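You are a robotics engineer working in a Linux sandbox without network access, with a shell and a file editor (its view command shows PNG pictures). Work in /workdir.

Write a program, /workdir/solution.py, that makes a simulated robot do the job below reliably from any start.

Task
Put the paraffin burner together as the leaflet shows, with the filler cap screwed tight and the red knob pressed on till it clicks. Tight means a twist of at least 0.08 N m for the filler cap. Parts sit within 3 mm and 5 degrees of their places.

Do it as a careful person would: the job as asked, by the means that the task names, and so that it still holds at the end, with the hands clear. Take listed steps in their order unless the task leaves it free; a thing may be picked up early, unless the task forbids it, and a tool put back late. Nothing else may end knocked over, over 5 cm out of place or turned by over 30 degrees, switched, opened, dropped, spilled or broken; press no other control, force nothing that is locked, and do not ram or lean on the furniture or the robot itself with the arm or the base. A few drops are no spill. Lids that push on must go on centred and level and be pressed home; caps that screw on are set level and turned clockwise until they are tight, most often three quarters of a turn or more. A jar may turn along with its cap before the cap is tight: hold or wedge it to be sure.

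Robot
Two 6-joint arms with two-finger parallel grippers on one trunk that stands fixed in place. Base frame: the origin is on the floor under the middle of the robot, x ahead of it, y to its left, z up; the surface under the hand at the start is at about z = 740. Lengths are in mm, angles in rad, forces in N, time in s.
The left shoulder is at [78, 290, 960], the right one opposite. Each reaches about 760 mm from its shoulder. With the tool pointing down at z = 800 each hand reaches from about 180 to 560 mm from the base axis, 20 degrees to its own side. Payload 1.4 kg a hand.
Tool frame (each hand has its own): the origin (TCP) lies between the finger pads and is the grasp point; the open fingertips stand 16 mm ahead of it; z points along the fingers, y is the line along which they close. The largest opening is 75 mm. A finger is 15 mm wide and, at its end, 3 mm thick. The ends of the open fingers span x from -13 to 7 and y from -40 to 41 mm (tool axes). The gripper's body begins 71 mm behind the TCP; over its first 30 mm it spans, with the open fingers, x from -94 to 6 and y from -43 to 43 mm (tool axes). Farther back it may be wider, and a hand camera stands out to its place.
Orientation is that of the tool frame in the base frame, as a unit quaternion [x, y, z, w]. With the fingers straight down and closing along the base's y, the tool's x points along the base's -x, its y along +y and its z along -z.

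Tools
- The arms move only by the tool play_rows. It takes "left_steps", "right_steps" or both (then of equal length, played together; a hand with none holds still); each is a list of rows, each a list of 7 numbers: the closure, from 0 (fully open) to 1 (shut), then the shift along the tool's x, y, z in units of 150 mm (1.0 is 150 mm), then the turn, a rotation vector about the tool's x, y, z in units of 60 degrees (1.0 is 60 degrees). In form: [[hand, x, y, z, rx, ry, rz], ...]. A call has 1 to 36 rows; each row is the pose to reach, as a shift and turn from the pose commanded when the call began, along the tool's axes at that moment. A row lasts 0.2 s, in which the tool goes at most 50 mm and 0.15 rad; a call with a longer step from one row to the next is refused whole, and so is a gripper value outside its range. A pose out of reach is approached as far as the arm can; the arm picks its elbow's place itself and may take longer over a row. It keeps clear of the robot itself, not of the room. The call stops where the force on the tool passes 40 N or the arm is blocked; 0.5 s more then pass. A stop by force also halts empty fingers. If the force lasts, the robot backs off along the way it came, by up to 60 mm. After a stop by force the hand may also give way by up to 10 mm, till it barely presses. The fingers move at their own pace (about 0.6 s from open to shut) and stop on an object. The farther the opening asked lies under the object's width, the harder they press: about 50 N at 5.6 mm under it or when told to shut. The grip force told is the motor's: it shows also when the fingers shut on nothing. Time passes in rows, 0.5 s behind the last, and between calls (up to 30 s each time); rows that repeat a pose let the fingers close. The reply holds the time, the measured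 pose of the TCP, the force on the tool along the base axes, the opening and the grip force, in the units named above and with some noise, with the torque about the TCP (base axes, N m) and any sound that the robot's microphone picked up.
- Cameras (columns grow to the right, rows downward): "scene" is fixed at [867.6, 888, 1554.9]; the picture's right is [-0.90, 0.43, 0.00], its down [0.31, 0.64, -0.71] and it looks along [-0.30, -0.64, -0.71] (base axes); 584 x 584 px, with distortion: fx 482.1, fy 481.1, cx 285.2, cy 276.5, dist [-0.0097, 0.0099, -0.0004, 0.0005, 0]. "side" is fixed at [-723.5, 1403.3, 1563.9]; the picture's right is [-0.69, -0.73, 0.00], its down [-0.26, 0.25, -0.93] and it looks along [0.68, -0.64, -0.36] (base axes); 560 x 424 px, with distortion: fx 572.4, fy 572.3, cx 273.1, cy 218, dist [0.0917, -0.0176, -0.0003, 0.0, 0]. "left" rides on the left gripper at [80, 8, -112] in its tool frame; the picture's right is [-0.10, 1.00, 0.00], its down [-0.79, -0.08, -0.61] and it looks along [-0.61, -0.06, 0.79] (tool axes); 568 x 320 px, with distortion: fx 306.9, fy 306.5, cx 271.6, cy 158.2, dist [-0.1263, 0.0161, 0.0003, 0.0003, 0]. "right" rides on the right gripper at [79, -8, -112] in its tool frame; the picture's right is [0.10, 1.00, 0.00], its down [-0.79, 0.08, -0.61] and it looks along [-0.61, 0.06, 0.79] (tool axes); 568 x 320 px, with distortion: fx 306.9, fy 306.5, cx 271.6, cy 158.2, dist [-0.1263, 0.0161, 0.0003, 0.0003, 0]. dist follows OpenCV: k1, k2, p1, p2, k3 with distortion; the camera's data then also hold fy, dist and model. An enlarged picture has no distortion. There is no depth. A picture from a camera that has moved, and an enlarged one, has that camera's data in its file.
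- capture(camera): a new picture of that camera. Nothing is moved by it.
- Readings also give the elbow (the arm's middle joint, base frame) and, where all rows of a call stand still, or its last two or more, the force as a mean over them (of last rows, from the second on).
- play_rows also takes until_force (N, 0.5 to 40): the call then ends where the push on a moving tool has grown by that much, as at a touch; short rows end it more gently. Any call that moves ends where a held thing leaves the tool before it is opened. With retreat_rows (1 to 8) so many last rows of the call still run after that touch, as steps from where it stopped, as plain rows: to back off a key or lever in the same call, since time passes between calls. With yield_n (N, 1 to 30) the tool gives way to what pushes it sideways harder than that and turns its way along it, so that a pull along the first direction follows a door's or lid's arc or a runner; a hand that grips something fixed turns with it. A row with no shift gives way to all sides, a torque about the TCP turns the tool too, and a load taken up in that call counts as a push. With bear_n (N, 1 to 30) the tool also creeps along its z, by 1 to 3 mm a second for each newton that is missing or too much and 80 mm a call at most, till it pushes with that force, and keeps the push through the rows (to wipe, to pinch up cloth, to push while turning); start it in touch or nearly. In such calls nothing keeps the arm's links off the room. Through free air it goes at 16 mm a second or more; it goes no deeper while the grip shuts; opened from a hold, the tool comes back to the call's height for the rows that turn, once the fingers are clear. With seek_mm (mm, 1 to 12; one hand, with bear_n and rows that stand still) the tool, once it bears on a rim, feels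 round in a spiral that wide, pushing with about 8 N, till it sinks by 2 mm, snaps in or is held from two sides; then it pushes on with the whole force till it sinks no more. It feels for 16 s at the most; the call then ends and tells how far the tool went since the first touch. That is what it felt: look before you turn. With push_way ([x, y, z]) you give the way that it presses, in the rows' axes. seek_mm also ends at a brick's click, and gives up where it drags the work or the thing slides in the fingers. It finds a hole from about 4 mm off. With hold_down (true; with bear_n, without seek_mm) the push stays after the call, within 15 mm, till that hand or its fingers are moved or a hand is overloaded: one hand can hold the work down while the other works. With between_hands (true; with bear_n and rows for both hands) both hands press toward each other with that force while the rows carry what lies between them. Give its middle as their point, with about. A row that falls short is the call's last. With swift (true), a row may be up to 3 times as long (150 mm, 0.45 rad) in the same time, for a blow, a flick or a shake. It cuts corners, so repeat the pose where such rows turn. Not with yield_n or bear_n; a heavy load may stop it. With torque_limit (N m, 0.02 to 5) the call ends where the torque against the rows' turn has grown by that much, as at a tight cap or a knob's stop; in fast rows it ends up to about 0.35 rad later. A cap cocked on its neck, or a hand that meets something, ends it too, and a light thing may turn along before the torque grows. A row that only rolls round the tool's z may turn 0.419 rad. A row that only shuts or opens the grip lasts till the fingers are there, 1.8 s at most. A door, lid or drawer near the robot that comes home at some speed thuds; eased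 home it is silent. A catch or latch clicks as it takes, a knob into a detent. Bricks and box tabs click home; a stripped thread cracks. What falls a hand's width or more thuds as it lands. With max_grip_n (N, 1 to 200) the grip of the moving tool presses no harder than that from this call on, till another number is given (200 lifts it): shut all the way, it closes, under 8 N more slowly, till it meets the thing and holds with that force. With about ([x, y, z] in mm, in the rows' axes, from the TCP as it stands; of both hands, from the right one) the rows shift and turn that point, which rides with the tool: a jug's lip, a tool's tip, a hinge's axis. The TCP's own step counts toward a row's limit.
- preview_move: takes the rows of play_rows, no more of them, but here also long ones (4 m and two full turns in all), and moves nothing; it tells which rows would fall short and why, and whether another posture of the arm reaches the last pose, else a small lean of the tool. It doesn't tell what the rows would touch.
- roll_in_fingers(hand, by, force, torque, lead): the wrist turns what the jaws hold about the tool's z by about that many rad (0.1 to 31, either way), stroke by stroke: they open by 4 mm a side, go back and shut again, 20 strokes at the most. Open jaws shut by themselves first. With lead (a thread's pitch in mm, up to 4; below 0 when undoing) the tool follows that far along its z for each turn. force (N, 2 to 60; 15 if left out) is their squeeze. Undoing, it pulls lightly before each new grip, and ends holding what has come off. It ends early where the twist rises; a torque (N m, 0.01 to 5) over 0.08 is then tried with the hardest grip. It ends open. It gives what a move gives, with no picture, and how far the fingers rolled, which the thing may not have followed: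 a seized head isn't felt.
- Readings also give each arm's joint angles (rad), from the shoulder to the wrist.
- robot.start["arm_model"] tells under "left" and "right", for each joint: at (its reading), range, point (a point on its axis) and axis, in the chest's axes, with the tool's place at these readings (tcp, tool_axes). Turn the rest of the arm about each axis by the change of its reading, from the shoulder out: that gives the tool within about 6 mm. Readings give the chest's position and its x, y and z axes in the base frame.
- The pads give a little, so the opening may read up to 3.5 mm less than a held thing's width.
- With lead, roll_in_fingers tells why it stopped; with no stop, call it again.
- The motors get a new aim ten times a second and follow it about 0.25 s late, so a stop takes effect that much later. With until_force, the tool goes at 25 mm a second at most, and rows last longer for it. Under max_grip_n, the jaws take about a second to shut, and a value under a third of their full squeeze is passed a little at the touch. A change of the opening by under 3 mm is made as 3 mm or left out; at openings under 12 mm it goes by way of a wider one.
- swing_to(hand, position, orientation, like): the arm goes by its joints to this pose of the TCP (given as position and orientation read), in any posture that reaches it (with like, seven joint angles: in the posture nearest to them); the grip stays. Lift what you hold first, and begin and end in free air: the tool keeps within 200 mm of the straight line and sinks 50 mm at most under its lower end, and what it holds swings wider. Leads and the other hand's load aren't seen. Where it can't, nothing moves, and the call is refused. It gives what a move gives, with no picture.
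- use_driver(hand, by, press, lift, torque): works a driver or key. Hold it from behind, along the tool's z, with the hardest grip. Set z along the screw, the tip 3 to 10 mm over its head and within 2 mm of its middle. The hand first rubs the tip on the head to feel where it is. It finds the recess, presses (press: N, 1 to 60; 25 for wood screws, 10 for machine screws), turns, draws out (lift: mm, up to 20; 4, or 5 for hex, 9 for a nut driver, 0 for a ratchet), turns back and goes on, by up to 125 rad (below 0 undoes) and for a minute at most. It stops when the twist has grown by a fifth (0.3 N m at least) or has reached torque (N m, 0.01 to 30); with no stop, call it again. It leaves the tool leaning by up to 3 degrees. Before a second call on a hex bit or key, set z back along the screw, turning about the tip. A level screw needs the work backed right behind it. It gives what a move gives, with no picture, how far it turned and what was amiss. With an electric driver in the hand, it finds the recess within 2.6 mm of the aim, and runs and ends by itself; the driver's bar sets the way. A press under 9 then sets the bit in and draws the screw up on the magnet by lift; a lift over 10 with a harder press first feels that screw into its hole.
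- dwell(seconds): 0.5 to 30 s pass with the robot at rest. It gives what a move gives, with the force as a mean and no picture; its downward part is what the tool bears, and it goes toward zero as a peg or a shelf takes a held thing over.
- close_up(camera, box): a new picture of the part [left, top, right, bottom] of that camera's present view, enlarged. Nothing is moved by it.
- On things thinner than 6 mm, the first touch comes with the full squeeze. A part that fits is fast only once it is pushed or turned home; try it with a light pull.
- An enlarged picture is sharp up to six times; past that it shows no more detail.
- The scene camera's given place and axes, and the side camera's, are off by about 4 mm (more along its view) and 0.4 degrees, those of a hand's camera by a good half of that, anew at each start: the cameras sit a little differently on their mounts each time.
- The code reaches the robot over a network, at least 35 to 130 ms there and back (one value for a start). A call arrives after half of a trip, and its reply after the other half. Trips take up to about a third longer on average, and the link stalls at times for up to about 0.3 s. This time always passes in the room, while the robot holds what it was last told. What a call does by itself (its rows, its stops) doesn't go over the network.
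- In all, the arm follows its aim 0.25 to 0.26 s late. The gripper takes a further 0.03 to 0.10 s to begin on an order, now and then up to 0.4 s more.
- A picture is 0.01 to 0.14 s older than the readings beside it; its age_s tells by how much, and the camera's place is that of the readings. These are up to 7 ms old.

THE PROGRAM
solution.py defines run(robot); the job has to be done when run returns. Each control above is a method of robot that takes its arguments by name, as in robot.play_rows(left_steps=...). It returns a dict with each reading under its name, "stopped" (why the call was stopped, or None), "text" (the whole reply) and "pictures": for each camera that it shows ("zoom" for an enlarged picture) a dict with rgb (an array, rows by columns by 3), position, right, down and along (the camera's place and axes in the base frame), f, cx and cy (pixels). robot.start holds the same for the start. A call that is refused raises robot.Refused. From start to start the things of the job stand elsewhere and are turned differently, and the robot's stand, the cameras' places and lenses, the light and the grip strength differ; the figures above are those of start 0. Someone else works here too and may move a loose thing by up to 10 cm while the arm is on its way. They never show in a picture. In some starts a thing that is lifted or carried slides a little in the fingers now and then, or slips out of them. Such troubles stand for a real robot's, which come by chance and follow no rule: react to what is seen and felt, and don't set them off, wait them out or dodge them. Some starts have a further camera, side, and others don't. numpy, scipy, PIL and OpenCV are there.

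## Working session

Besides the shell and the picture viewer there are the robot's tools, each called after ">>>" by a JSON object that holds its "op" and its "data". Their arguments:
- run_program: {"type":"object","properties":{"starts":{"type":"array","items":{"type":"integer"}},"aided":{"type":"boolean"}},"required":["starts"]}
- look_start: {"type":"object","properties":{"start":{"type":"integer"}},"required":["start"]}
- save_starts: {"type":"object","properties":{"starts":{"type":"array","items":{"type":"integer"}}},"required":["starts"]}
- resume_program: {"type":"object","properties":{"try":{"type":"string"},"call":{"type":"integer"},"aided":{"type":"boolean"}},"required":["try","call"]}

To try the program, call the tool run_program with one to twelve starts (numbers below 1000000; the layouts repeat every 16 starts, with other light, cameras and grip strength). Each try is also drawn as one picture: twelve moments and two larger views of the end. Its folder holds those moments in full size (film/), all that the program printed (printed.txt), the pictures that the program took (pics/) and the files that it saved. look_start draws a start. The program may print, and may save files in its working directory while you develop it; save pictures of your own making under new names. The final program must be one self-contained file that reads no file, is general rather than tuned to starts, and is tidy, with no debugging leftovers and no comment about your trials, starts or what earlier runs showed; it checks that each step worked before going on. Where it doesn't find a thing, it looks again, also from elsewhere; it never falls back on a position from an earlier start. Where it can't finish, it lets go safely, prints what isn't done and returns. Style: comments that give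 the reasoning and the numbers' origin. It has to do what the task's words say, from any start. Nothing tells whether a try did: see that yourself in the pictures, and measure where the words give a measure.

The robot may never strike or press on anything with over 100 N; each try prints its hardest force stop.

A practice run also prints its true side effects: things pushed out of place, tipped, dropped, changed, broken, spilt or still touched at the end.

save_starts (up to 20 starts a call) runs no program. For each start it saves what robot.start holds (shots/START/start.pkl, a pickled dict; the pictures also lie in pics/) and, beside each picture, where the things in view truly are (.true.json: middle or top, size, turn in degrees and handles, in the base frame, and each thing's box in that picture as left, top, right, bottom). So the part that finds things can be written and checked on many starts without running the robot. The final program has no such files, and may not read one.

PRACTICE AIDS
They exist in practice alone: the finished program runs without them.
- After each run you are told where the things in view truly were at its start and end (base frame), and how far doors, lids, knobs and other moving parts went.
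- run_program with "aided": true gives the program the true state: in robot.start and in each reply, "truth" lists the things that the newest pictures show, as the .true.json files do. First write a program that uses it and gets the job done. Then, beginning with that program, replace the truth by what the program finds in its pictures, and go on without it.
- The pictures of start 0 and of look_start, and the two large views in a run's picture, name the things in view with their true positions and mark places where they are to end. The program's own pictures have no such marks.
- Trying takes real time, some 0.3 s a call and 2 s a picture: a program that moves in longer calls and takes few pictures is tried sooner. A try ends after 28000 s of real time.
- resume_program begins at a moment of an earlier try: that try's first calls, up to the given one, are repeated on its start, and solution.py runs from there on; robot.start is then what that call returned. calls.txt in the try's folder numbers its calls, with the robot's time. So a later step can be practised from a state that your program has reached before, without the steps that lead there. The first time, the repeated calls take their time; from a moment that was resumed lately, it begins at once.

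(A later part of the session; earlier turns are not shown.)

```bash
cd /workdir && cat src/c_parts.py src/d_cal.py src/e_arm.py
```

```text
# ---------------------------------------------------------------- the burner
# All sizes were measured in enlarged pictures; z counts from each thing's foot.

def around(radius, degrees):
    return radius * np.array([np.cos(np.radians(degrees)), np.sin(np.radians(degrees))])


def tube(bore, radius, height):
    return turned([(0, bore, radius), (height, bore, radius)], [(0, radius), (height - 0.3, radius), (height, bore)])


def button(radius, height, chamfer):
    return turned([(0, 0, radius), (height - chamfer, 0, radius), (height, 0, radius - chamfer)],
                  [(0, radius), (height - chamfer, radius), (height, radius - chamfer)])


def slab(x0, x1, y, z0, z1, degrees=0):
    """The top and upright edges of a block that spans x0 to x1 and -y to y, turned about z."""
    corners = apply(pose(R=yawed(np.radians(degrees))), [(x0, -y, z1), (x1, -y, z1), (x1, y, z1), (x0, y, z1)])
    return Shape(lines=[np.r_[a, b] for a, b in zip(corners, np.roll(corners, 1, 0))]
                 + [np.r_[a, a[:2], z0] for a in corners])


SOCKETS = [around(74.0, a) for a in (60, 180, 300)]
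NECK, SPINDLE = around(62.0, 240), around(62.0, 0)
FINS = (0, 120, 240)
TANK_BODY = turned([(4, 0, 89.4), (44.8, 0, 89.4), (55, 0, 85.9)], [(44.8, 89.4), (55, 85.9)])
WICK_TUBE = turned([(55, 0, 15.1), (94, 0, 15.1), (95, 0, 11.3), (100.9, 0, 11.3), (103, 0, 9.6)],
                   [(55, 15.1), (93.8, 15.1), (100.9, 11.3), (103, 7.6)])
SOCKET = turned([(55, 6.8, 10.9), (77.4, 6.8, 10.9), (78.9, 8.1, 10.9)], [(55, 10.9), (78.9, 10.9), (77.4, 6.8)])
FILLER_NECK = turned([(55, 0, 12), (67.3, 0, 12), (69, 0, 10.3)], [(55, 12), (67.3, 12), (69.1, 8.8)]).at(*NECK)
KNOB_SPINDLE = turned([(55, 0, 8), (61, 0, 8), (61, 0, 3), (72.3, 0, 3)], [(55, 8), (61, 8), (71.8, 3)]).at(*SPINDLE)
TANK = sum((SOCKET.at(*s) for s in SOCKETS), TANK_BODY + WICK_TUBE + FILLER_NECK + KNOB_SPINDLE)

# For a first, rough search: what is round, with the soft edge at the foot.
TANK_ROUGH = TANK_BODY + WICK_TUBE + Shape(circles=(0, 0, 3, 89.4))

KNOB, CAP = button(12.9, 19.0, 2.0), button(15.8, 18.2, 1.5)
WICK = turned([(0, 15.4, 19), (44, 15.4, 19)], [(0, 19), (22, 19), (43.8, 19), (43.8, 15.4)])
COLLAR = turned([(0, 19.5, 29.8), (22, 19.5, 29.8), (22, 19.5, 26.4), (27, 19.5, 26.4), (28, 19.5, 25.4),
                 (28, 19.5, 22.1), (35, 19.5, 22.1), (36, 19.5, 21.1)],
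                [(0, 29.8), (22, 29.8), (22, 26.4), (27, 26.4), (28, 22.1), (35, 22.1), (36.2, 19.5)])
NARROW, WIDE, JACKET = tube(12.5, 14.7, 66.0), tube(23.4, 25.4, 80.4), tube(27.6, 29.8, 80.0)
SPREADER = turned([(0, 0, 9), (2, 0, 11.3), (10, 0, 11.3), (10, 0, 20), (12.1, 0, 20), (13, 0, 19), (13, 0, 7),
                   (26.5, 0, 7), (28, 0, 5.5)], [(10, 20), (12.1, 20), (13, 7), (26.5, 7)])
LEG = turned([(0, 0, 6.4), (125, 0, 6.4), (125, 0, 3.4), (135, 0, 3.4), (138, 0, 1.6)], [(125, 6.4), (125, 3.4), (137.5, 1.6)])
STAND = sum([turned([(0, 3.85, 11.3), (6.3, 3.85, 11.3)], [(6.3, 3.85), (6.3, 11.3)]).at(*s) for s in SOCKETS]
            + [turned([(0, a, b), (5.2, a, b)], [(0, a), (0, b), (5.2, a), (5.2, b)]) for a, b in ((46, 63.8), (84, 93.8))]
            + [slab(36.3, 93.8, 2.65, 5.2, 24.8, a) for a in FINS],
            Shape(solids=[(*around(r, a), 15, 0, 0, 10, 2.65) for a in FINS for r in (39, 52, 65, 78, 91)]))
STAND_RINGS = Shape(STAND.rings[3:], STAND.circles[6:], solids=STAND.solids[3:5])
SLOTS = [np.array([x, 0, 10.0]) for x in (-50, 0, 50)]      # where the legs stand in their holder
HOLDER = (slab(-78, 78, 28, 0, 32) + Shape(lines=slab(-78, 78, 28, 0, 0).lines[:4]) + block((-78, -28, 0), (78, 28, 32))
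          + Shape(rings=[(x, 0, -1, 28, 0, 32) for x in (-50, -25, 0, 25, 50)]))

# The leaflet leans back by 30 degrees on its prop.
PAGE = np.array([(-210, -96, 1), (210, -96, 1), (210, 57, 265), (-210, 57, 265)], float)
LEAFLET = sum((block((-210, -96 + 0.58 * z, 0), (210, 96, z + 15)) for z in range(0, 265, 15)),
              Shape(lines=np.c_[PAGE, np.roll(PAGE, 1, 0)]))
# In the base frame: the plate that the arms stand on, their feet and the pole between them.
TRUNK = block((-85, -432, 805), (165, 432, 860)) + Shape(solids=[(60, 300, 910, 0, 0, 50, 56), (60, -300, 910, 0, 0, 50, 56),
                                                                 (0, 0, 1200, 0, 0, 400, 25)])


# ---------------------------------------------------------------- calibration

class Calibration:
    """What the readings don't know, by least squares over sightings of the tank from the hands.

    Unknowns: sixteen errors of each arm (see Arm.posture, footing and mount), the table's z, and x, y and turn of the
    tank for each place where it has stood.
    """
    PLAY = np.radians([0.16, 0.04, 0.04, 0.06, 0.06, 0.06])      # the gears' play, new at every pose
    # The task's figures: some mm and 2 to 6 degrees at the hand (mostly the wrist's), 0.2 degrees at the camera.
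    ARM_DOUBT = np.r_[np.radians([0.8] * 3 + [3.0] * 3), [12] * 3, 0.012, np.radians([0.4] * 3 + [0.25] * 3)]
    SURPRISE = 30.0       # a cost that six degrees of freedom all but never reach by chance

    def __init__(self):
        self.x = np.r_[np.zeros(32), TABLE]
        self.sightings, self.places, self.cost = [], [], 0.0      # places: which one each sighting shows; -1 if false

    @property
    def table(self):
        return self.x[32]

    def tank(self, place=None, x=None):
        x = self.x if x is None else x
        at = 33 + 3 * (max(self.places) if place is None else place)
        return pose(x[[at, at + 1, 32]], yawed(x[at + 2]))

    def count(self, arm):
        return sum(s[0] is arm and place >= 0 for s, place in zip(self.sightings, self.places))

    def linearise(self):
        """For each sighting: the tank's pose by it, how that changes with the arms' errors, and its weight."""
        out = []
        for arm, readings, seen, cov in self.sightings:
            P, J = arm.camera(readings) @ seen, np.zeros((6, 32))
            J[:, arm.slots] = np.transpose([twist_between(P, arm.camera(readings, step) @ seen) / step.max()
                                            for step in np.diag(self.ARM_DOUBT / 20)])
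            play = J[:, arm.slots][:, :6] * self.PLAY
            out.append((P, J, np.linalg.inv(play @ play.T + cov / 4 + spread(0.5, 0.05, 0.05))))
        return out

    def solve(self, linear, places):
        """Cost and unknowns if the sightings show these places."""
        x = np.r_[self.x[:33], np.zeros(3 * max(places) + 3)]
        expected = np.r_[np.zeros(32), TABLE, np.zeros(len(x) - 33)]
        prior = np.r_[self.ARM_DOUBT, self.ARM_DOUBT, 3.0, np.full(len(x) - 33, 1e6)] ** -2.0
        used = [(*terms, place) for terms, place in zip(linear, places) if place >= 0]
        for P, _, _, place in used:
            x[33 + 3 * place:36 + 3 * place] = P[0, 3], P[1, 3], heading_of(P[:, 0])
        H, g, cost = np.diag(prior), prior * (expected - x), prior @ (expected - x) ** 2
        for P, by_arms, W, place in used:
            miss, J = twist_between(P, self.tank(place, x)), np.c_[by_arms, np.zeros((6, len(x) - 32))]
            J[:3, [33 + 3 * place, 34 + 3 * place, 32]], J[3:, 35 + 3 * place] = -P[:3, :3].T, -P[2, :3]
            H, g, cost = H + J.T @ W @ J, g + J.T @ W @ miss, cost + miss @ W @ miss
        step = np.linalg.solve(H, g)
        return cost - step @ g + self.SURPRISE * (0.6 * max(places) + places.count(-1)), x + step

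    def update(self, arm, seen, cov):
        """Take in the tank's pose in the frame of an arm's camera; False if it can't be right."""
        self.sightings.append((arm, arm.readings, seen, cov))
        linear, places = self.linearise(), self.places + [max(self.places + [0])]
        if self.solve(linear, places)[0] > self.cost + 0.5 * self.SURPRISE:
            # The tank may have been moved before one of the last sightings, or one of them may be false.
            choices = [places]
            for k in range(len(places))[-8:]:
                choices.append(places[:k] + [max(places[:k] + [-1]) + 1] * (len(places) - k))
                choices.append(places[:k] + [-1] + places[k + 1:])
            places = min((c for c in choices if max(c) >= 0), key=lambda choice: self.solve(linear, choice)[0])
        self.places, self.x = places, self.solve(linear, places)[1]
        self.cost, self.x = self.solve(self.linearise(), places)
        return places[-1] >= 0


# ---------------------------------------------------------------- the arms

# A finger's cross sections (z, far x, near x, thickness) in the tool's frame, as pictures of it show them.
FINGER = np.array([(16, -3, 5, 3), (0, -13, 6, 5), (-20, -27, 6, 13), (-45, -55, 6, 25), (-57, -70, 6, 27)])
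OPEN = 75.0
# The edges of the open fingers that the hand's own camera sees, from their tips back.
JAWS = Shape(lines=[np.r_[a, b] * [1, side, 1, 1, side, 1] for side in (1, -1) for edge in (
    [(-10.8, 37.5, 8), (-25, 37.5, -12), (-32.6, 37.5, -25)], [(6.4, 38, 14.5), (6.4, 39.5, 14.5)],
    [(7.4, 40.2, 13), (7.4, 41.3, 0), (7.4, 45.2, -15), (7.4, 51.2, -30), (7.4, 61, -54)]) for a, b in zip(edge, edge[1:])])
STRAIGHT = FOREARM_BEND + 0.16    # the elbow's angle at which, for all one knows, it may be read as straight
BENT = 0.95       # with the elbow straighter than this (rad) the hand's scatter and the calibration's errors grow
STIFFNESS = np.array([80.0, 80, 80, 10, 10, 10])      # N m per rad: the joints' give against the force readings


def hand_hulls(width):
    """Corners of the convex pieces of fingers and body, in the tool's frame."""
    sections = np.vstack([FINGER, (-71, -94, 6, 29)])
    hulls = [[(x, side * (width / 2 + y), z) for z, x0, x1, t in sections[k:k + 2] for x in (x0, x1) for y in (0, t)]
             for side in (1, -1) for k in range(len(FINGER))]
    return np.array(hulls + [[(x, y, z) for x in (-94, 6) for y in (-66, 66) for z in (-68, -90)]], float)


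def hand_balls(width):
    """Balls (x, y, z, radius) in the tool's frame that cover fingers, body, wrist and camera."""
    balls = []
    for z in (15, 8, 0, -9, -18, -27, -36, -45, -57):
        x0, x1, t = (np.interp(-z, -FINGER[:, 0], FINGER[:, k]) for k in (1, 2, 3))
        for side in (1, -1):
            balls += [(x, side * (width / 2 + 1), z, 1) for x in np.linspace(x0 + 1, x1 - 1, int((x1 - x0) / 12) + 2)]
            balls += [(x, side * (width / 2 + y * t - 1), z, 1) for x, y in ((x1 - 1, 1), ((x0 + x1) / 2, 0.7))]
    span = max(43, width / 2 + 27) - 8
    balls += [(x, y, -65, 8) for x in np.linspace(-86, -2, 7) for y in np.linspace(-span, span, 7)]
    balls += [(x, y, -88, 14) for x in (-80, -44, -8) for y in (-29, 0, 29)]
    balls += [(-HAND_OFFSET, 0, z, 36) for z in (-110, -140, -170)]
    balls += [(x, 0, -124, 14) for x in (0, 22, 44, 66)] + [(88, y, -121, 19) for y in (-8, 8)]
    return np.array(balls, float)


def zoom_box(lens, camera, points, border):
    """The box, in a camera's own pixels, that holds the points; six times is the most that shows more detail."""
    p = apply(inv(camera), points)
    depth = np.maximum(p[:, 2:], 30)
    xy = np.clip(p[:, :2] / depth, -1.3, 1.3)
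    r2 = (xy ** 2).sum(1, keepdims=True)
    uv = xy * (1 + lens["dist"][0] * r2 + lens["dist"][1] * r2 ** 2) * lens["f"] + [lens["cx"], lens["cy"]]
    size = np.array(lens["rgb"].shape[1::-1], float)
    low = np.clip((uv - border * lens["f"] / depth).min(0), 0, size)
    high = np.clip((uv + border * lens["f"] / depth).max(0), 0, size)
    half = size / 2 * np.clip(((high - low) / size).max(), 1 / 6, 1)
    centre = np.clip((low + high) / 2, half, size - half)
    return np.r_[centre - half, centre + half].tolist()


class Arm:
    """One arm, addressed in calibrated poses of the TCP. q stands for true joint angles, readings for the motors' own."""

    def __init__(self, robot, name, calibration):
        self.robot, self.name, self.calibration = robot, name, calibration
        self.chain = Chain(1 if name == "left" else -1)
        self.slots = slice(0, 16) if name == "left" else slice(16, 32)
        self.clicked = False
        self.read(robot.start)
        # The camera sits up to 7 mm from its given place; the open fingers in its picture show where.
        self.lens = robot.start["pictures"][name]
        view = View(self.lens)
        self.given_mount = view.T = inv(self.chain.tool(self.readings)) @ view.T
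        self.seat = inv(locate([view], JAWS, np.eye(4), 12, spread(5, 0.01, 0.01)).T) @ view.T
        self.command = self.chain.tool(self.readings)     # rows count from the commanded pose, so it is kept track of
        self.in_step, self.stop = False, None
        self.opening, self.trim = OPEN, np.zeros(6)       # trim: what the joints gave to the load when last settled
        self.load, self.hold = None, np.eye(4)            # the thing in the fingers and its pose in the tool's frame

    def read(self, reply):
        # The position is given more finely than the joint angles are.
        angles = np.delete(reply[self.name + "_joint angles"], 2)
        finer = self.chain.joints(pose(reply[self.name + "_position"], self.chain.tool(angles)[:3, :3]))
        self.readings = angles if finer is None or np.abs(finer - angles).max() > 0.005 else finer
        self.width = reply[self.name + "_width"]
        self.force = np.array(reply[self.name + "_contact_force"])
        self.reply, self.clicked = reply, self.clicked or "snap" in reply["text"] or "click" in reply["text"]

    def errors(self, change=0.0):
        return self.calibration.x[self.slots] + change

    def posture(self, readings, change=0.0):
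        """The true joint angles: each has its offset, and together they shift the hand, by about 0.125 rad each at most."""
        errors, (T, points, axes) = self.errors(change), self.chain.frames(readings)
        shift = np.linalg.solve(np.c_[np.cross(axes, T[:3, 3] - points), axes].T, np.r_[errors[6:9], 0, 0, 0])
        return readings + errors[:6] + shift / max(np.abs(shift).max() / (0.125 + errors[9]), 1)

    def footing(self, change=0.0):
        """The slight tilt of the whole arm about its base."""
        return pose(self.chain.base, rot(self.errors(change)[10:13])) @ pose(-self.chain.base)

    def mount(self, change=0.0):
        """The camera's pose in the tool's frame; the fingers don't show a turn about themselves."""
        return pose(R=rot(self.errors(change)[13:])) @ self.seat

    def camera(self, readings, change=0.0):
        return self.footing(change) @ self.chain.tool(self.posture(readings, change)) @ self.mount(change)

    @property
    def q(self):
        return self.posture(self.readings)

    @property
    def T(self):
        return self.footing() @ self.chain.tool(self.q)

    @property
    def lag(self):
        return self.chain.joints(self.command) - self.readings

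    def joints(self, T):
        q = self.chain.joints(inv(self.footing()) @ T)
        if q is None or q[2] < STRAIGHT:
            raise Trouble("the %s hand can't reach %s" % (self.name, T[:3, 3].round()))
        return q

    def readings_at(self, q, rounds=4):
        readings = q
        for _ in range(rounds):
            readings = readings + q - self.posture(readings)
        return readings

    def margin(self, T):
        """Least distance (rad) to a joint's stop, as it is and as it is read, or to the straight elbow; negative out of reach."""
        q = self.chain.joints(inv(self.footing()) @ T)
        if q is None:
            return -1.0
        both = np.array([q, self.readings_at(q, 1)])
        return min((both - LIMITS[:, 0]).min(), (LIMITS[:, 1] - both).min(), (q[2] - STRAIGHT) / 2)

    def bearing(self, point):
        return heading_of(point[:2] - self.chain.base[:2])

    def balls(self, qs, local):
        """For each posture, the balls that ride with the tool and those of forearm and wrist, in the base frame."""
        out, footing = [], self.footing()
        for q in qs:
            T, (_, _, elbow, wrist, hand, _), _ = self.chain.frames(q)
            links = [elbow, (elbow + wrist) / 2, (elbow + 3 * wrist) / 4, wrist, hand]
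            out.append(np.c_[apply(footing, np.vstack([apply(T, local[:, :3]), links])), np.r_[local[:, 3], 60, 60, 55, 50, 45]])
        return np.array(out)

    def body(self, width=None):
        """Balls round the hand and what it carries, in the tool's frame."""
        balls = hand_balls(self.width if width is None else width)
        return np.vstack([balls, self.load.balls(self.hold)]) if self.load else balls

    def bulk(self, q):
        """A few large balls round this arm, for the other one to keep clear of."""
        local = [(0, 0, 0, 45), (-15, 30, -45, 45), (-15, -30, -45, 45), (-60, 25, -70, 50), (-60, -25, -70, 50),
                 (-44, 0, -140, 45), (25, 0, -122, 30), (85, 0, -121, 30)]
        if self.load:
            local.append((*apply(self.hold, self.load.middle), self.load.size))
        balls = self.balls([q], np.array(local, float))[0]
        return np.vstack([balls, np.linspace([*self.chain.base, 60], balls[-5], 4, endpoint=False)])

    def play(self, commands, **options):
        """Run through commanded poses; tells whether the last one was got to."""
        closure = float(np.clip(1 - self.opening / OPEN, 0, 1))
        for first in range(0, len(commands), 36):
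            batch = commands[first:first + 36]
            rows = [[closure] + (twist_between(self.command, T) / np.repeat([150, np.pi / 3], 3)).tolist() for T in batch]
            self.read(self.robot.play_rows(**{self.name + "_steps": rows}, **options))
            self.command = batch[-1]
            self.stop = self.reply["stopped"] or ("out of reach" if "out of reach" in self.reply["text"] else None)
            if self.stop:
                self.command, self.in_step = self.chain.tool(self.q), False
                return False
        return True

    def steps(self, qs, stride, lag=0.0):
        """Commands along straight lines through postures, cut into rows of at most stride mm and 0.12 rad."""
        rows, A = [], self.command
        for q in qs:
            B = self.chain.tool(self.readings_at(q) + lag)
            d, w = B[:3, 3] - A[:3, 3], rotvec(A[:3, :3].T @ B[:3, :3])
            n = int(max(np.linalg.norm(d) / stride, np.linalg.norm(w) / 0.12)) + 1
            rows += [pose(A[:3, 3] + d * k / n, A[:3, :3] @ rot(w * k / n)) for k in range(1, n + 1)]
            A = B
        return rows

    def go(self, *poses, stride=12.0, lag=0.0):
        """Go through poses in straight lines; load and friction leave the joints behind, which lag can make up for."""
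        return self.play(self.steps([self.joints(T) for T in poses], stride, lag))

    def settle(self, T, within):
        """Bring the tool to T, till the foot of its load (or the TCP) reads within so many mm of its place.

        Each joint sticks within 0.004 to 0.008 rad of its command. A dying sway about the foot frees them all, and they
        come to rest in the middle of that band. Each try still scatters by half a mm, so the trim is the mean of all.
        """
        foot, lags = self.hold[:3, 3] if self.load else np.zeros(3), [self.trim]
        F = pose(apply(T, foot), yawed(self.bearing(T[:3, 3])))
        sway = [F @ pose(R=rot(around(0.02 * (1 - k / 12), 90 * k) @ [[1, 0, 0], [0, 0.6, 1]])) @ inv(F) @ T for k in range(13)]
        while len(lags) < 6 and self.go(*sway, lag=self.trim):
            lags.append(self.lag)
            self.trim, miss = np.mean(lags, 0), apply(self.T, foot) - apply(T, foot)
            say('      settle', miss, 'lag', self.lag * 1000)
            if np.hypot(*miss[:2]) < within and abs(miss[2]) < 1.5 + within:
                return

    def approach(self, T):
        """Come to rest near T, and learn the trim there."""
        self.trim = self.lag * bool(self.load)
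        self.settle(T, np.inf)
        self.trim = self.lag

    def yielding(self, force):
        """How far the joints' commands must lie beyond them to press down with this force (N)."""
        T, points, axes = self.chain.frames(self.q)
        return -force * np.cross(axes, T[:3, 3] - points)[:, 2] / 1000 / STIFFNESS

    def sync(self):
        """Name the present pose outright, in free air: after a stop the robot's command isn't known."""
        for _ in range(0 if self.in_step else 4):
            T = self.chain.tool(self.readings)
            try:
                self.read(self.robot.swing_to(hand=self.name, position=T[:3, 3].tolist(), like=np.insert(self.readings, 2, 0).tolist(),
                                              orientation=Rotation.from_matrix(T[:3, :3]).as_quat().tolist()))
            except self.robot.Refused:      # right at the limit of how near it may come to itself
                self.go(pose(10 * (UP + unit(T[:3, 3] - self.chain.base))) @ self.T)
            else:
                self.command, self.in_step = T, True
                return

    def fingers(self, opening, **options):
        self.opening = opening
        self.play([self.command] * 3, **options)

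    def picture(self, points=None, border=8.0):
        """A view in the calibrated frame, enlarged to these points and border mm around them."""
        if points is None:
            view = View(self.robot.capture(camera=self.name)["pictures"][self.name])
        else:
            box = zoom_box(self.lens, self.camera(self.readings), points, border)
            view = View(self.robot.close_up(camera=self.name, box=box)["pictures"]["zoom"])
        readings = self.chain.joints(view.T @ inv(self.given_mount))
        self.readings = self.readings if readings is None else readings
        view.T, view.arm, view.readings = self.camera(self.readings), self, self.readings
        return view
```

```bash
cd /workdir && cat src/f_room.py src/g_eyes.py
```

```text
# ---------------------------------------------------------------- the room

PITCHES = np.radians([-25, -12, 0, 10, 20, 28, 36, 44, 52, 60, 68])
SWINGS = np.radians([0, 15, -15, 30, -30, 45, -45, 60, -60, 80, -80])


class Thing:
    """Something to keep clear of. colour is its tint against the table's."""

    def __init__(self, name, shape, colour=(0, 0, 0)):
        self.name, self.shape, self.colour = name, shape, np.array(colour)
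        self.T = None         # its pose; None while it is in a hand, on the burner or missing
        self.missing, self.last = True, None      # last: the place to begin the search at

    @property
    def round(self):
        return not len(self.shape.lines)

    def lose(self, place):
        self.T, self.missing, self.last = None, True, place

    def unlike(self, views, T):
        """How far the colour at T is from its own; it seldom passes 1.5 for the thing itself."""
        miss = (tint(views, self.shape, T, TABLE) - self.colour) / ([0.25, 0.06, 0.06] + 0.15 * np.abs(self.colour))
        return float(np.fmin(np.linalg.norm(miss), 5))

    @property
    def corners(self):
        low, high = self.shape.boxes().min((0, 1)), self.shape.boxes().max((0, 1))
        return block(low, high).boxes()[0]

    @property
    def middle(self):
        return self.corners.mean(0)

    @property
    def size(self):
        return np.linalg.norm(np.ptp(self.corners, axis=0)) / 2

    @property
    def height(self):
        return self.corners[-1, 2]

    def outline(self, T):
        """Points all over its edges."""
        return apply(T, self.shape.samples(np.array([1e3, 0, 1e3]), 15.0)[0])

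    def balls(self, T):
        points = self.outline(T)
        return np.c_[points, np.full(len(points), 1.0)]


class Part(Thing):
    """A part of the burner.

    seat: where its foot belongs in the tank's frame; mouth: the height at which it first has to fit closely;
    grip: the point where it is pinched, and the width there.
    """

    def __init__(self, name, shape, colour, seat, mouth, grip, width):
        super().__init__(name, shape, colour)
        self.seat, self.mouth, self.grip, self.width = np.array(seat, float), mouth, np.array(grip, float), width
        self.opening, self.ajar = min(width + 22, OPEN), min(width + 12, OPEN)      # to take it and to let it go
        self.slot = None      # a leg's place in the holder
        self.placed = self.done = False       # let go of on its seat; checked there
        self.snags = []

    def snag(self, stage, arm, hold, why):
        """Note that a way of taking or of mounting it has failed."""
        self.snags.append((stage, arm, pitch_of(inv(hold))))
        return Trouble(why)

    def wariness(self, stage, arm, hold):
        """A cost that makes other holds, and then the other arm, look better with each failure."""
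        return sum(5 if abs(pitch - pitch_of(inv(hold))) < 0.07 else 2 for *way, pitch in self.snags if way == [stage, arm])

    def fills(self, width):
        """Whether the fingers' opening is its own: the pads give by up to 3.5 mm, and the collar is a quarter thinner on top."""
        return max(0.7 * self.width - 3, 1.0) < width < self.width + 3

    def holds(self):
        """The ways to hold it: its poses in the tool's frame. The pot stand is taken by a fin, from either end."""
        return [inv(pinch(self.grip, heading, pitch, self.grip[2] > 25)) for pitch in PITCHES for heading in (0, np.pi)[:2 - self.round]]

    def far_holds(self):
        """For the very end of the reach: fingertips on its top edge, so that the camera under the hand clears the table."""
        point = self.grip if self.shape in (LEG, STAND) else (self.height - 4) * UP
        return [inv(pinch(point, 0, pitch, False)) for pitch in np.radians(np.arange(46, 80, 2))]


def pinch(point, heading, pitch, deep):
    """The tool's pose with point between the pads: near their tips, or where they are wider if deep."""
    R = tool_axes(heading, pitch)
    return pose(point - R @ ([-2.5, 0, 4.0] if deep else [0, 0, 10.5]), R)


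def backed(T, distance):
    """T drawn back, halfway between up and along the fingers: straight up would be out of reach for far things."""
    return pose(distance * unit(UP - T[:3, 2])) @ T


class Room:
    """What stands where, and ways through it."""
    CLEARANCE = 22.0      # on the way: the tool's lag and cut corners take up to half of it
    FRINGE = 110.0        # how far an arm may stick out of the ground that is known to be free of walls

    def __init__(self, arms, things):
        self.arms, self.things = arms, things
        self.floor = TABLE
        self.random = np.random.default_rng(0)
        self.ground = np.vstack([Thing("trunk", TRUNK).corners] + [arm.T[:3, 3] for arm in arms])[:, :2]
        self.ground = np.vstack([self.ground] + [arm.chain.base[:2] + [250, 0] for arm in arms])
        self.footprints, self.fence = [], ConvexHull(self.ground).equations

    def claim(self, points):
        """Where things stand there is no wall, nor between them and the robot."""
        self.footprints.append(points[:, :2])
        self.fence = ConvexHull(np.vstack([self.ground] + self.footprints)).equations

    @property
    def rim(self):
        """The sides of the ground that is known to be table: all that things have been seen to stand on."""
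        return ConvexHull(np.vstack(self.footprints)).equations

    def beyond(self, points):
        return (points[:, :2] @ self.fence[:, :2].T + self.fence[:, 2]).max(1)

    def other(self, arm):
        return self.arms[arm is self.arms[0]]

    def distances(self, points, radii, skip=()):
        """From balls to the unknown room, the table, the robot's trunk and each thing: one row for each of these."""
        rows = [self.FRINGE - self.beyond(points), points[:, 2] - self.floor, TRUNK.distance(points)]
        for thing in self.things:
            if thing.T is not None and thing not in skip:
                local = apply(inv(thing.T), points)
                rows.append(np.linalg.norm(local - thing.middle, axis=1) - thing.size)
                near = rows[-1] - radii < 40
                rows[-1][near] = thing.shape.distance(local[near])
        return np.array(rows) - radii

    def vacant(self, thing, T):
        """Whether a thing could be at T without standing on another's ground."""
        foot = thing.outline(T)[:, :2]
        foot = np.vstack([foot, (foot + foot.mean(0)) / 2])
        points = np.vstack([np.c_[foot, np.full(len(foot), TABLE + z)] for z in (2.5, 20, 90)])
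        return self.distances(points, 0, [thing])[3:].min() > 1.5

    def gaps(self, arm, qs, body, skip=(), alone=False, other_q=None):
        """Clearance of an arm from each obstacle (rows; the other arm's is the last) in each posture (columns)."""
        balls = arm.balls(qs, body)
        points, radii = balls[..., :3].reshape(-1, 3), balls[..., 3].ravel()
        # The robot refuses to bring a hand within 45 mm of the line from its own shoulder to its elbow.
        hand, upper = balls[..., :3] - arm.chain.base, balls[:, -5:-4, :3] - arm.chain.base
        own = np.linalg.norm(hand - upper * np.clip((hand * upper).sum(2, keepdims=True) / UPPER_ARM ** 2, 0, 1), axis=2) - 45
        own[:, -5:] = np.inf
        rows = np.vstack([self.distances(points, radii, skip), own.ravel() - radii])
        if not alone:
            bulk = self.other(arm).bulk(self.other(arm).q if other_q is None else other_q)
            rows = np.vstack([rows, (cdist(points, bulk[:, :3]) - bulk[:, 3]).min(1) - radii - 20])
        return rows.reshape(len(rows), len(qs), -1).min(2)

    def risk(self, arm, poses, body, skip=()):
        """A cost for poses that come near obstacles or the ends of the reach; infinite if they won't do."""
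        margin = min(map(arm.margin, poses))
        if margin < 0.015:
            return np.inf
        qs = [arm.joints(T) for T in poses]
        gaps = self.gaps(arm, qs, body, skip, alone=True).min(1)
        if gaps.min() < 0.5:
            return np.inf
        # The steep terms keep plans so far from these bounds that they still work with the hold as it turns out.
        return ((6 * np.exp(-gaps / 5) + 15 * np.exp(-gaps / 1.5)).sum() + 4 * np.exp(-gaps[0] / 30)
                + 4 * np.exp(-margin / 0.07) + 20 * np.exp(-margin / 0.025) + 8 * max(BENT - qs[0][2], 0))

    def in_sight(self, arm, eye, point, skip=()):
        """Whether nothing, the other arm included, stands between a camera and a point."""
        line = point + unit(eye - point) * np.arange(12, np.linalg.norm(eye - point), 5)[:, None]
        other = self.other(arm)
        balls = other.balls([other.q], hand_balls(other.width))[0]
        return (self.distances(line, np.zeros(len(line)), skip)[2:].min() > 2
                and (cdist(line, balls[:, :3]) - balls[:, 3]).min() > 8)

    @staticmethod
    def between(a, b):
        """Postures from a to b, about 20 mm apart: no joint is more than 700 mm from the hand."""
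        n = int(np.linalg.norm((b - a) * [600, 600, 500, 300, 220, 180]) / 20) + 1
        return a + (b - a) * np.linspace(0, 1, n + 1)[:, None]

    def route(self, arm, goal, body):
        """Postures along a short free way to the goal, through random ones where needed; None if there is none."""
        ends = [arm.T, goal]
        poses = ends + [raised(T, up) for T in ends for up in (30, 60, 110)] + [backed(T, d) for T in ends for d in (40, 90)]
        leans = [(wrap(facing(T) - arm.bearing(T[:3, 3])), pitch_of(T)) for T in ends]
        for u in self.random.uniform(-0.1, 1.1, 250):
            p = (1 - u) * ends[0][:3, 3] + u * goal[:3, 3] + self.random.normal([0, 0, 70], [70, 70, 60])
            swing, pitch = (1 - u) * np.array(leans[0]) + u * np.array(leans[1]) + self.random.normal(0, 0.2, 2)
            poses.append(pose(p, tool_axes(arm.bearing(p) + swing, pitch)))
        qs = np.array([arm.q, arm.joints(goal)] + [arm.joints(T) for T in poses[2:] if arm.margin(T) > 0.06])
        gaps = self.gaps(arm, qs, body).T[:, :, None]
        keep = (gaps.min((1, 2)) > self.CLEARANCE) | (np.arange(len(qs)) < 2)
        qs, gaps = qs[keep], gaps[keep]
        weighted = qs * [450, 450, 400, 250, 180, 120]
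        cost, checked = cdist(weighted, weighted) + 25, set()
        for _ in range(300):
            before = dijkstra(cost, indices=0, return_predecessors=True)[1]
            if before[1] < 0:
                break
            path = [1]
            while path[0]:
                path.insert(0, before[path[0]])
            for i, j in zip(path, path[1:]):
                if (i, j) not in checked:
                    leg = self.between(qs[i], qs[j])
                    # Next to an end that is closer than the clearance, it is enough to be drawing away.
                    ramp = 3.0 * np.arange(len(leg)) - 1
                    need = np.minimum(np.minimum(gaps[i] + ramp, gaps[j] + ramp[::-1]), self.CLEARANCE)
                    if (self.gaps(arm, leg, body) < need).any():
                        cost[i, j] = cost[j, i] = np.inf
                        break
                    checked.add((i, j))
            else:
                return [q for i, j in zip(path, path[1:]) for q in [*self.between(qs[i], qs[j])[1:], qs[j]]]
        return None


# ---------------------------------------------------------------- looking

def level(T):
    return pose(T[:3, 3], yawed(heading_of(T[:, 0])))


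def spins(step, span=np.pi):
    return [pose(R=yawed(a)) for a in np.arange(-int(span / step), int(span / step) + 1) * step]


def make_parts():
    """The parts in the leaflet's order."""
    return [Part("knob", KNOB, (-0.55, 0.88, 0.05), (*SPINDLE, 61), 72.3, (0, 0, 11.5), 25.8),
            Part("filler cap", CAP, (-0.8, -0.05, 0.15), (*NECK, 57), 69, (0, 0, 11), 31.6),
            Part("wick", WICK, (-0.25, 0, 0), (0, 0, 55), 94, (0, 0, 30), 38),
            Part("collar", COLLAR, (-0.72, 0.11, -0.5), (0, 0, 55), 99, (0, 0, 13), 59.6),
            Part("narrow tube", NARROW, (-0.65, 0.06, 0), (0, 0, 95), 103, (0, 0, 48), 29.4),
            Part("wide tube", WIDE, (-0.35, 0, 0.02), (0, 0, 83), 91, (0, 0, 62), 50.8),
            Part("jacket", JACKET, (-1.1, -0.02, 0.09), (0, 0, 77), 163, (0, 0, 62), 59.6),
            Part("spreader", SPREADER, (-0.55, 0.03, 0.08), (0, 0, 151), 161, (0, 0, 23.5), 14),
            *[Part("leg", LEG, (-0.2, 0, 0), (*socket, 55), 79, (0, 0, 106), 12.8) for socket in SOCKETS],
            Part("pot stand", STAND, (-1.08, -0.03, 0.11), (0, 0, 180), 193, (48, 0, 15), 5.3)]


class Lookout:
    """Both arms with what they know of the table: travelling and looking."""
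    # Where each hand looks for things, as heading (outward) and distance from its base; the later laps only if need be.
    LAPS = [{"left": [(-0.6, 400), (0.1, 400), (0.8, 400)], "right": [(-0.65, 400), (-0.1, 400)]},
            {"left": [(1.5, 420), (1.5, 150), (0.7, 200), (-0.2, 200)], "right": [(-0.5, 240), (-0.1, 600), (-0.6, 640)]},
            {"left": [(-0.6, 650), (0.0, 650), (0.6, 620), (2.1, 330)], "right": [(0.1, 300), (-1.0, 450)]}]

    def __init__(self, robot):
        self.robot, self.calibration = robot, Calibration()
        self.arms = [Arm(robot, name, self.calibration) for name in ("left", "right")]
        self.tank, self.leaflet, self.parts = Thing("tank", TANK), Thing("leaflet", LEAFLET), make_parts()
        self.holder = Thing("leg holder", HOLDER, (-0.2, 0.1, -0.13))
        self.legs = [part for part in self.parts if part.shape is LEG]
        for leg, slot in zip(self.legs, SLOTS):
            leg.slot, leg.missing = slot, False       # they are found with their holder
        self.room = Room(self.arms, [self.tank, self.leaflet, self.holder] + self.parts)
        self.album = []       # wide views of the table, for a search

    def look(self, arm, points=None, border=8.0, bare=False):
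        """A view from a hand, with both hands masked and all things known to hide what is behind them."""
        view = arm.picture(points, border)
        for box in TRUNK.boxes():
            view.mask(box)
        for each in self.arms:
            for hull in hand_hulls(each.width):
                view.mask(apply(each.T, hull), 2.0 if each is arm else 3.0)
            if each.load:
                view.hiders[each.load] = each.T @ each.hold
        view.hiders.update({thing: thing.T for thing in self.room.things if thing.T is not None and not bare})
        return view

    def park(self, arm, room_left=lambda q: 99):
        """Out of the way, high by its own shoulder: ahead of it, or as far to its side as leaves the other arm room."""
        headings = arm.chain.side * np.array([0.1, 0.5, 0.9, 1.3])
        places = [pose(arm.chain.base + yawed(h) @ [out, 0, up], tool_axes(h, pitch))
                  for h in headings for out, up, pitch in ((235, 65, 0.15), (215, 130, 0.4))]
        places = [T for T in places if self.room.gaps(arm, [arm.joints(T)], arm.body()).min() > self.room.CLEARANCE]
        places.sort(key=lambda T: -min(room_left(arm.joints(T)), 70))
        return any(self.travel(arm, T, polite=False) for T in places[:3])

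    def travel(self, arm, goal, opening=None, polite=True):
        """Go to a pose by a free way; the other arm makes room if need be. False if there is no way."""
        if arm.margin(goal) < 0.01:
            return False
        other, q = self.room.other(arm), arm.joints(goal)
        body = arm.body() if opening is None else np.vstack([arm.body(), arm.body(opening)])

        def room_left(other_q):
            return self.room.gaps(arm, [q], body, other_q=other_q)[-1, 0]
        for last_try in (not polite or bool(other.load), True):
            arm.sync()
            way = self.room.route(arm, goal, body) if room_left(other.q) > (10 if last_try else 40) else None
            if way:
                arm.opening = arm.opening if opening is None else opening
                if arm.play(arm.steps(way, 30.0)):
                    return True
                if arm.stop != "out of reach":
                    raise Trouble("the %s arm was stopped on its way: %s" % (arm.name, arm.stop))
            if last_try:
                return False
            self.park(other, room_left)

    def face(self, arm, point, swing, pitch, distance, skip=()):
        """Bring a hand's camera to see a point, as nearly as can be at this swing, pitch and distance."""
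        choices = np.stack(np.meshgrid(np.arange(-6, 7) * 0.2, np.arange(-2, 8) * 0.15, np.arange(150, 700, 35)), -1).reshape(-1, 3)
        cost = np.linalg.norm((choices - [swing, pitch, distance]) / [0.5, 0.3, 90], axis=1)
        body, lens, tries = arm.body(), arm.mount()[:3, 3], 0
        for s, p, d in choices[np.argsort(cost)]:
            R = tool_axes(arm.bearing(point) + s, p)
            # 24 degrees off the tool's axis is the middle of what the fingers leave free.
            T = pose(point - R @ (lens + d * np.array([-np.sin(0.42), 0, np.cos(0.42)])), R)
            if (arm.margin(T) > 0.08 and arm.joints(T)[2] > BENT and self.room.gaps(arm, [arm.joints(T)], body).min() > 30
                    and self.room.in_sight(arm, apply(T, lens), point, skip)):
                tries += 1
                if self.travel(arm, T, None if arm.load else OPEN, polite=False):
                    return True
                if tries > 4:
                    break
        return False

    def face_table(self, arm, heading, distance):
        point = np.r_[arm.chain.base[:2] + distance * yawed(heading * arm.chain.side)[:2, 0], TABLE + 20]
        return self.face(arm, point, 0, 0.15, 450, self.room.things)

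    def spot_tank(self, arm, centre, reach):
        """Seek the tank within reach mm of centre, with no trust in the calibration; a view of it and its fit there.

        Its creases are faint and the pot stand's rings look much like them, so its green outline is sought first.
        """
        heights = [pose(z * UP) for z in (-40, -20, 0, 20, 40)]
        found = sweep([self.look(arm, bare=True).green()], TANK_ROUGH, np.r_[centre[:2], TABLE], reach, 3.0, heights)
        for _, T in best_apart(found, 120, 2):
            view = self.look(arm, apply(T, Thing("", TANK).corners), 25, bare=True)
            green, away = view.green(), T[:3, 3] - view.T[:3, 3]
            variants = [pose(s * away, rot(w)) for s in (-0.1, 0, 0.1) for w in lattice([0.09, 0.09, 0], 0.05)]
            T = locate([green], TANK_ROUGH, pose(T[:3, 3]), 24, spread(20, 4, 0.01), variants, 3.0, 4).T
            tilts = [pose(55 * UP, rot(w)) @ pose(-55 * UP) for w in lattice([0.05, 0.05, 0], 0.05)]
            fit = locate([view], self.tank.shape, T, 6, spread(20, 4, 10), [a @ b for a in tilts for b in spins(0.07)], 3.0, 4)
            note("spot tank", [view], [(TANK, fit.T)], fit.support, fit.count)
            if fit.support > 0.35 and fit.count > 150:
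                return view, fit
        return None, None

    def sight_tank(self, arm):
        """Measure the tank from where a hand is, for the calibration; also where it has been moved to."""
        known, fit = self.tank.T is not None, None
        if known and self.calibration.count(arm):
            view = self.look(arm, self.tank.outline(self.tank.T), 30)
            view.hiders.pop(self.tank)
            fit = locate([view], self.tank.shape, self.tank.T, 27, spread(30, 5, 10), spins(0.05, 0.06), 3.0)
            note("cal", [view], [(TANK, fit.T)], fit.support, fit.count)
        if not (fit and fit.support > 0.35 and fit.count > 150):
            view, fit = self.spot_tank(arm, *((self.tank.T[:3, 3], 220) if known else (arm.T[:3, 3], 650)))
        if fit:
            # The sockets look the same from three sides; only neck and spindle tell these apart.
            fit = max((refine([view], self.tank.shape, fit.T @ V, fit.T @ V, spread(20, 4, 10)) for V in spins(2 * np.pi / 3)),
                      key=lambda each: (each.support - 0.3) * each.count)
        if not (fit and self.calibration.update(arm, inv(view.T) @ fit.T, fit.cov)):
            return False
        self.tank.T, self.tank.missing = self.calibration.tank(), False
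        DBG.setdefault('sightings', []).append((arm.name, arm.readings, arm.seat, inv(view.T) @ fit.T, fit.cov))
        self.room.claim(self.tank.outline(self.tank.T))
        say("tank", self.tank.T[:3, 3], heading_of(self.tank.T[:, 0]), self.calibration.places, self.calibration.cost)
        return True

    def calibrate(self):
        """Each hand sees the tank from several sides; that gives its joints' offsets."""
        self.room.floor = TABLE + 150     # over the legs, the tallest parts, for as long as nothing is known
        if not any(self.sight_tank(arm) for arm in self.arms):
            places = [(arm, place) for lap in self.LAPS for arm in self.arms for place in lap[arm.name]]
            if not any(self.face_table(arm, *place) and self.sight_tank(arm) for arm, place in places):
                raise Trouble("the tank is nowhere to be seen")
        for arm in self.arms:
            for view in ((0, 0.3, 290), (0.8, 0.2, 290), (0, 0.75, 380), (-0.8, 0.2, 290), (0, -0.1, 260)):
                if self.face(arm, apply(self.tank.T, [0, 0, 60]), *view, [self.tank]) and self.sight_tank(arm):
                    self.album.append(self.look(arm))
            self.park(arm)

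    def measure(self, arm, thing, T, reach, turn=0.06):
        """A thing's pose within reach mm and turn rad of T, from an enlarged picture; None if it doesn't show there."""
        inside = [leg for leg in self.legs if thing is self.holder and leg.slot is not None]
        whole = Thing(thing.name, sum((LEG.at(*leg.slot) for leg in inside), thing.shape))
        view = self.look(arm, whole.outline(T), reach + 4)
        for each in [thing] + inside:
            view.hiders.pop(each, None)
        grain, eye = np.clip(reach / 15, 0.8, 1.5), apply(inv(T), view.T[:3, 3])
        variants = [pose(eye * nearer) @ V for nearer in (-0.025, 0, 0.025) for V in spins(grain / 50, 0 if thing.round else turn)]
        if 0 < len(inside) < 3:
            variants += [V @ pose(R=yawed(np.pi)) for V in variants]
        cov = spread([reach, reach, 3.0], 1.0 if thing.shape is LEG else 0.3, 0.01 if thing.round else 20)
        fit = locate([view], whole.shape, T, [reach, reach, 0], cov, variants, grain, 5)
        unlike = thing.unlike([view], fit.T)
        note("see " + thing.name, [view], [(whole.shape, fit.T)], fit.support, fit.count, unlike, fit.T[:3, 3] - T[:3, 3], reach)
        if fit.support < 0.32 or fit.count < 40:      # 0.4 to 0.8 of a thing's edges show; chance gives up to 0.25
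            return None
        return fit.T if thing.shape is LEG else level(fit.T)

    def found(self, thing, T):
        thing.T, thing.missing = raised(T, self.calibration.table - T[2, 3]), False
        self.room.claim(thing.outline(T))
        for leg in self.legs:
            if thing is self.holder and leg.slot is not None:
                leg.T = thing.T @ pose(leg.slot)

    def brush_up(self):
        """Bring the album up to date with the calibration and with what is known to stand in front of what."""
        for view in self.album:
            view.T, view.cache = view.arm.camera(view.readings), {}
            view.hiders.update({thing: thing.T for thing in self.room.things if thing.T is not None})
            if self.leaflet.T is not None:
                view.mask(apply(self.leaflet.T, PAGE), 3.0)

    def find_leaflet(self):
        """It faces the robot from behind the tank; it is only sought so as not to be knocked over."""
        centre = self.tank.T[:3, 3]
        variants = [pose(R=yawed(heading_of(centre) - np.pi / 2)) @ V for V in spins(0.08, 0.9)]
        found = [guess for guess in best_apart(sweep(self.album, LEAFLET, centre, 500, 8.0, variants), 100, 20)
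                 if self.room.vacant(self.leaflet, guess[1])]
        fits = [(score, refine(self.album, LEAFLET, T, T, spread([15, 15, 1], 0.1, 4), (12, 8, 5, 3, 2), 6.0)) for score, T in found[:4]]
        score, fit = max(fits, key=lambda pair: pair[0] + pair[1].support, default=(0, Fit(None)))
        say("leaflet", [(round(s, 2), round(f.support, 2), f.T[:2, 3].round()) for s, f in fits])
        if score + fit.support > 0.5:
            self.leaflet.T, self.leaflet.missing = level(fit.T), False
            note("leaflet", sorted(self.album, key=lambda v: -len(v.edges(LEAFLET, fit.T, 6.0)[0]))[:2], [(LEAFLET, fit.T)])

    def find(self, thing, centre, reach):
        """Seek a standing thing in the album, by its edges and its colour; make sure of it from close by."""
        shape, grain, variants = {STAND: (STAND_RINGS, 4.0, spins(1, 0)), HOLDER: (HOLDER, 5.0, spins(0.2, 1.5))}.get(
            thing.shape, (thing.shape, 3.0, spins(1, 0)))
        found = sweep(self.album, shape, np.r_[centre[:2], self.calibration.table], reach, grain, variants)
        found = [(score - 0.06 * thing.unlike(self.album, T), T) for score, T in best_apart(found, 8 * grain, 100)
                 if self.room.vacant(thing, T)]
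        for score, T in best_apart(found, 30, 4):
            point = apply(T, thing.middle)
            arms = sorted(self.arms, key=lambda arm: np.linalg.norm(point - arm.chain.base) + 1000 * bool(arm.load))
            say("guess", thing.name, score, T[:2, 3])
            for arm in arms:
                if self.face(arm, point, 0, 0.3, 300 + thing.size):
                    T = self.measure(arm, thing, T, 30, 0.3 if thing is self.holder else np.pi / 3)
                    if T is not None and self.room.vacant(thing, T):
                        return self.found(thing, T)
                    break

    def search(self):
        """Find all that is missing: round where it last was, then all over the table."""
        order = sorted([self.holder] + self.parts, key=lambda thing: -thing.size)     # small ones may pass for bits of large ones
        self.room.floor = self.calibration.table + 150
        for thing in order:
            if thing.missing and thing.last is not None:
                for arm in self.arms:
                    for swing in (-0.6, 0, 0.6) if np.linalg.norm(thing.last - arm.chain.base) < 850 else ():
                        if self.face(arm, thing.last, swing, 0.2, 420, self.room.things):
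                            self.album.append(self.look(arm))
                    self.park(arm)
                self.brush_up()
                self.find(thing, thing.last, 170)
            thing.last = None
        for lap in self.LAPS:
            if any(thing.missing for thing in order):
                for arm in self.arms:
                    self.album += [self.look(arm) for place in lap[arm.name] if self.face_table(arm, *place)]
                    self.park(arm)
                if self.leaflet.missing:
                    self.brush_up()
                    self.find_leaflet()
                for thing in order:
                    if thing.missing:
                        self.brush_up()
                        self.find(thing, [350, 150], 750)
        self.room.floor, self.album = self.calibration.table, []
```

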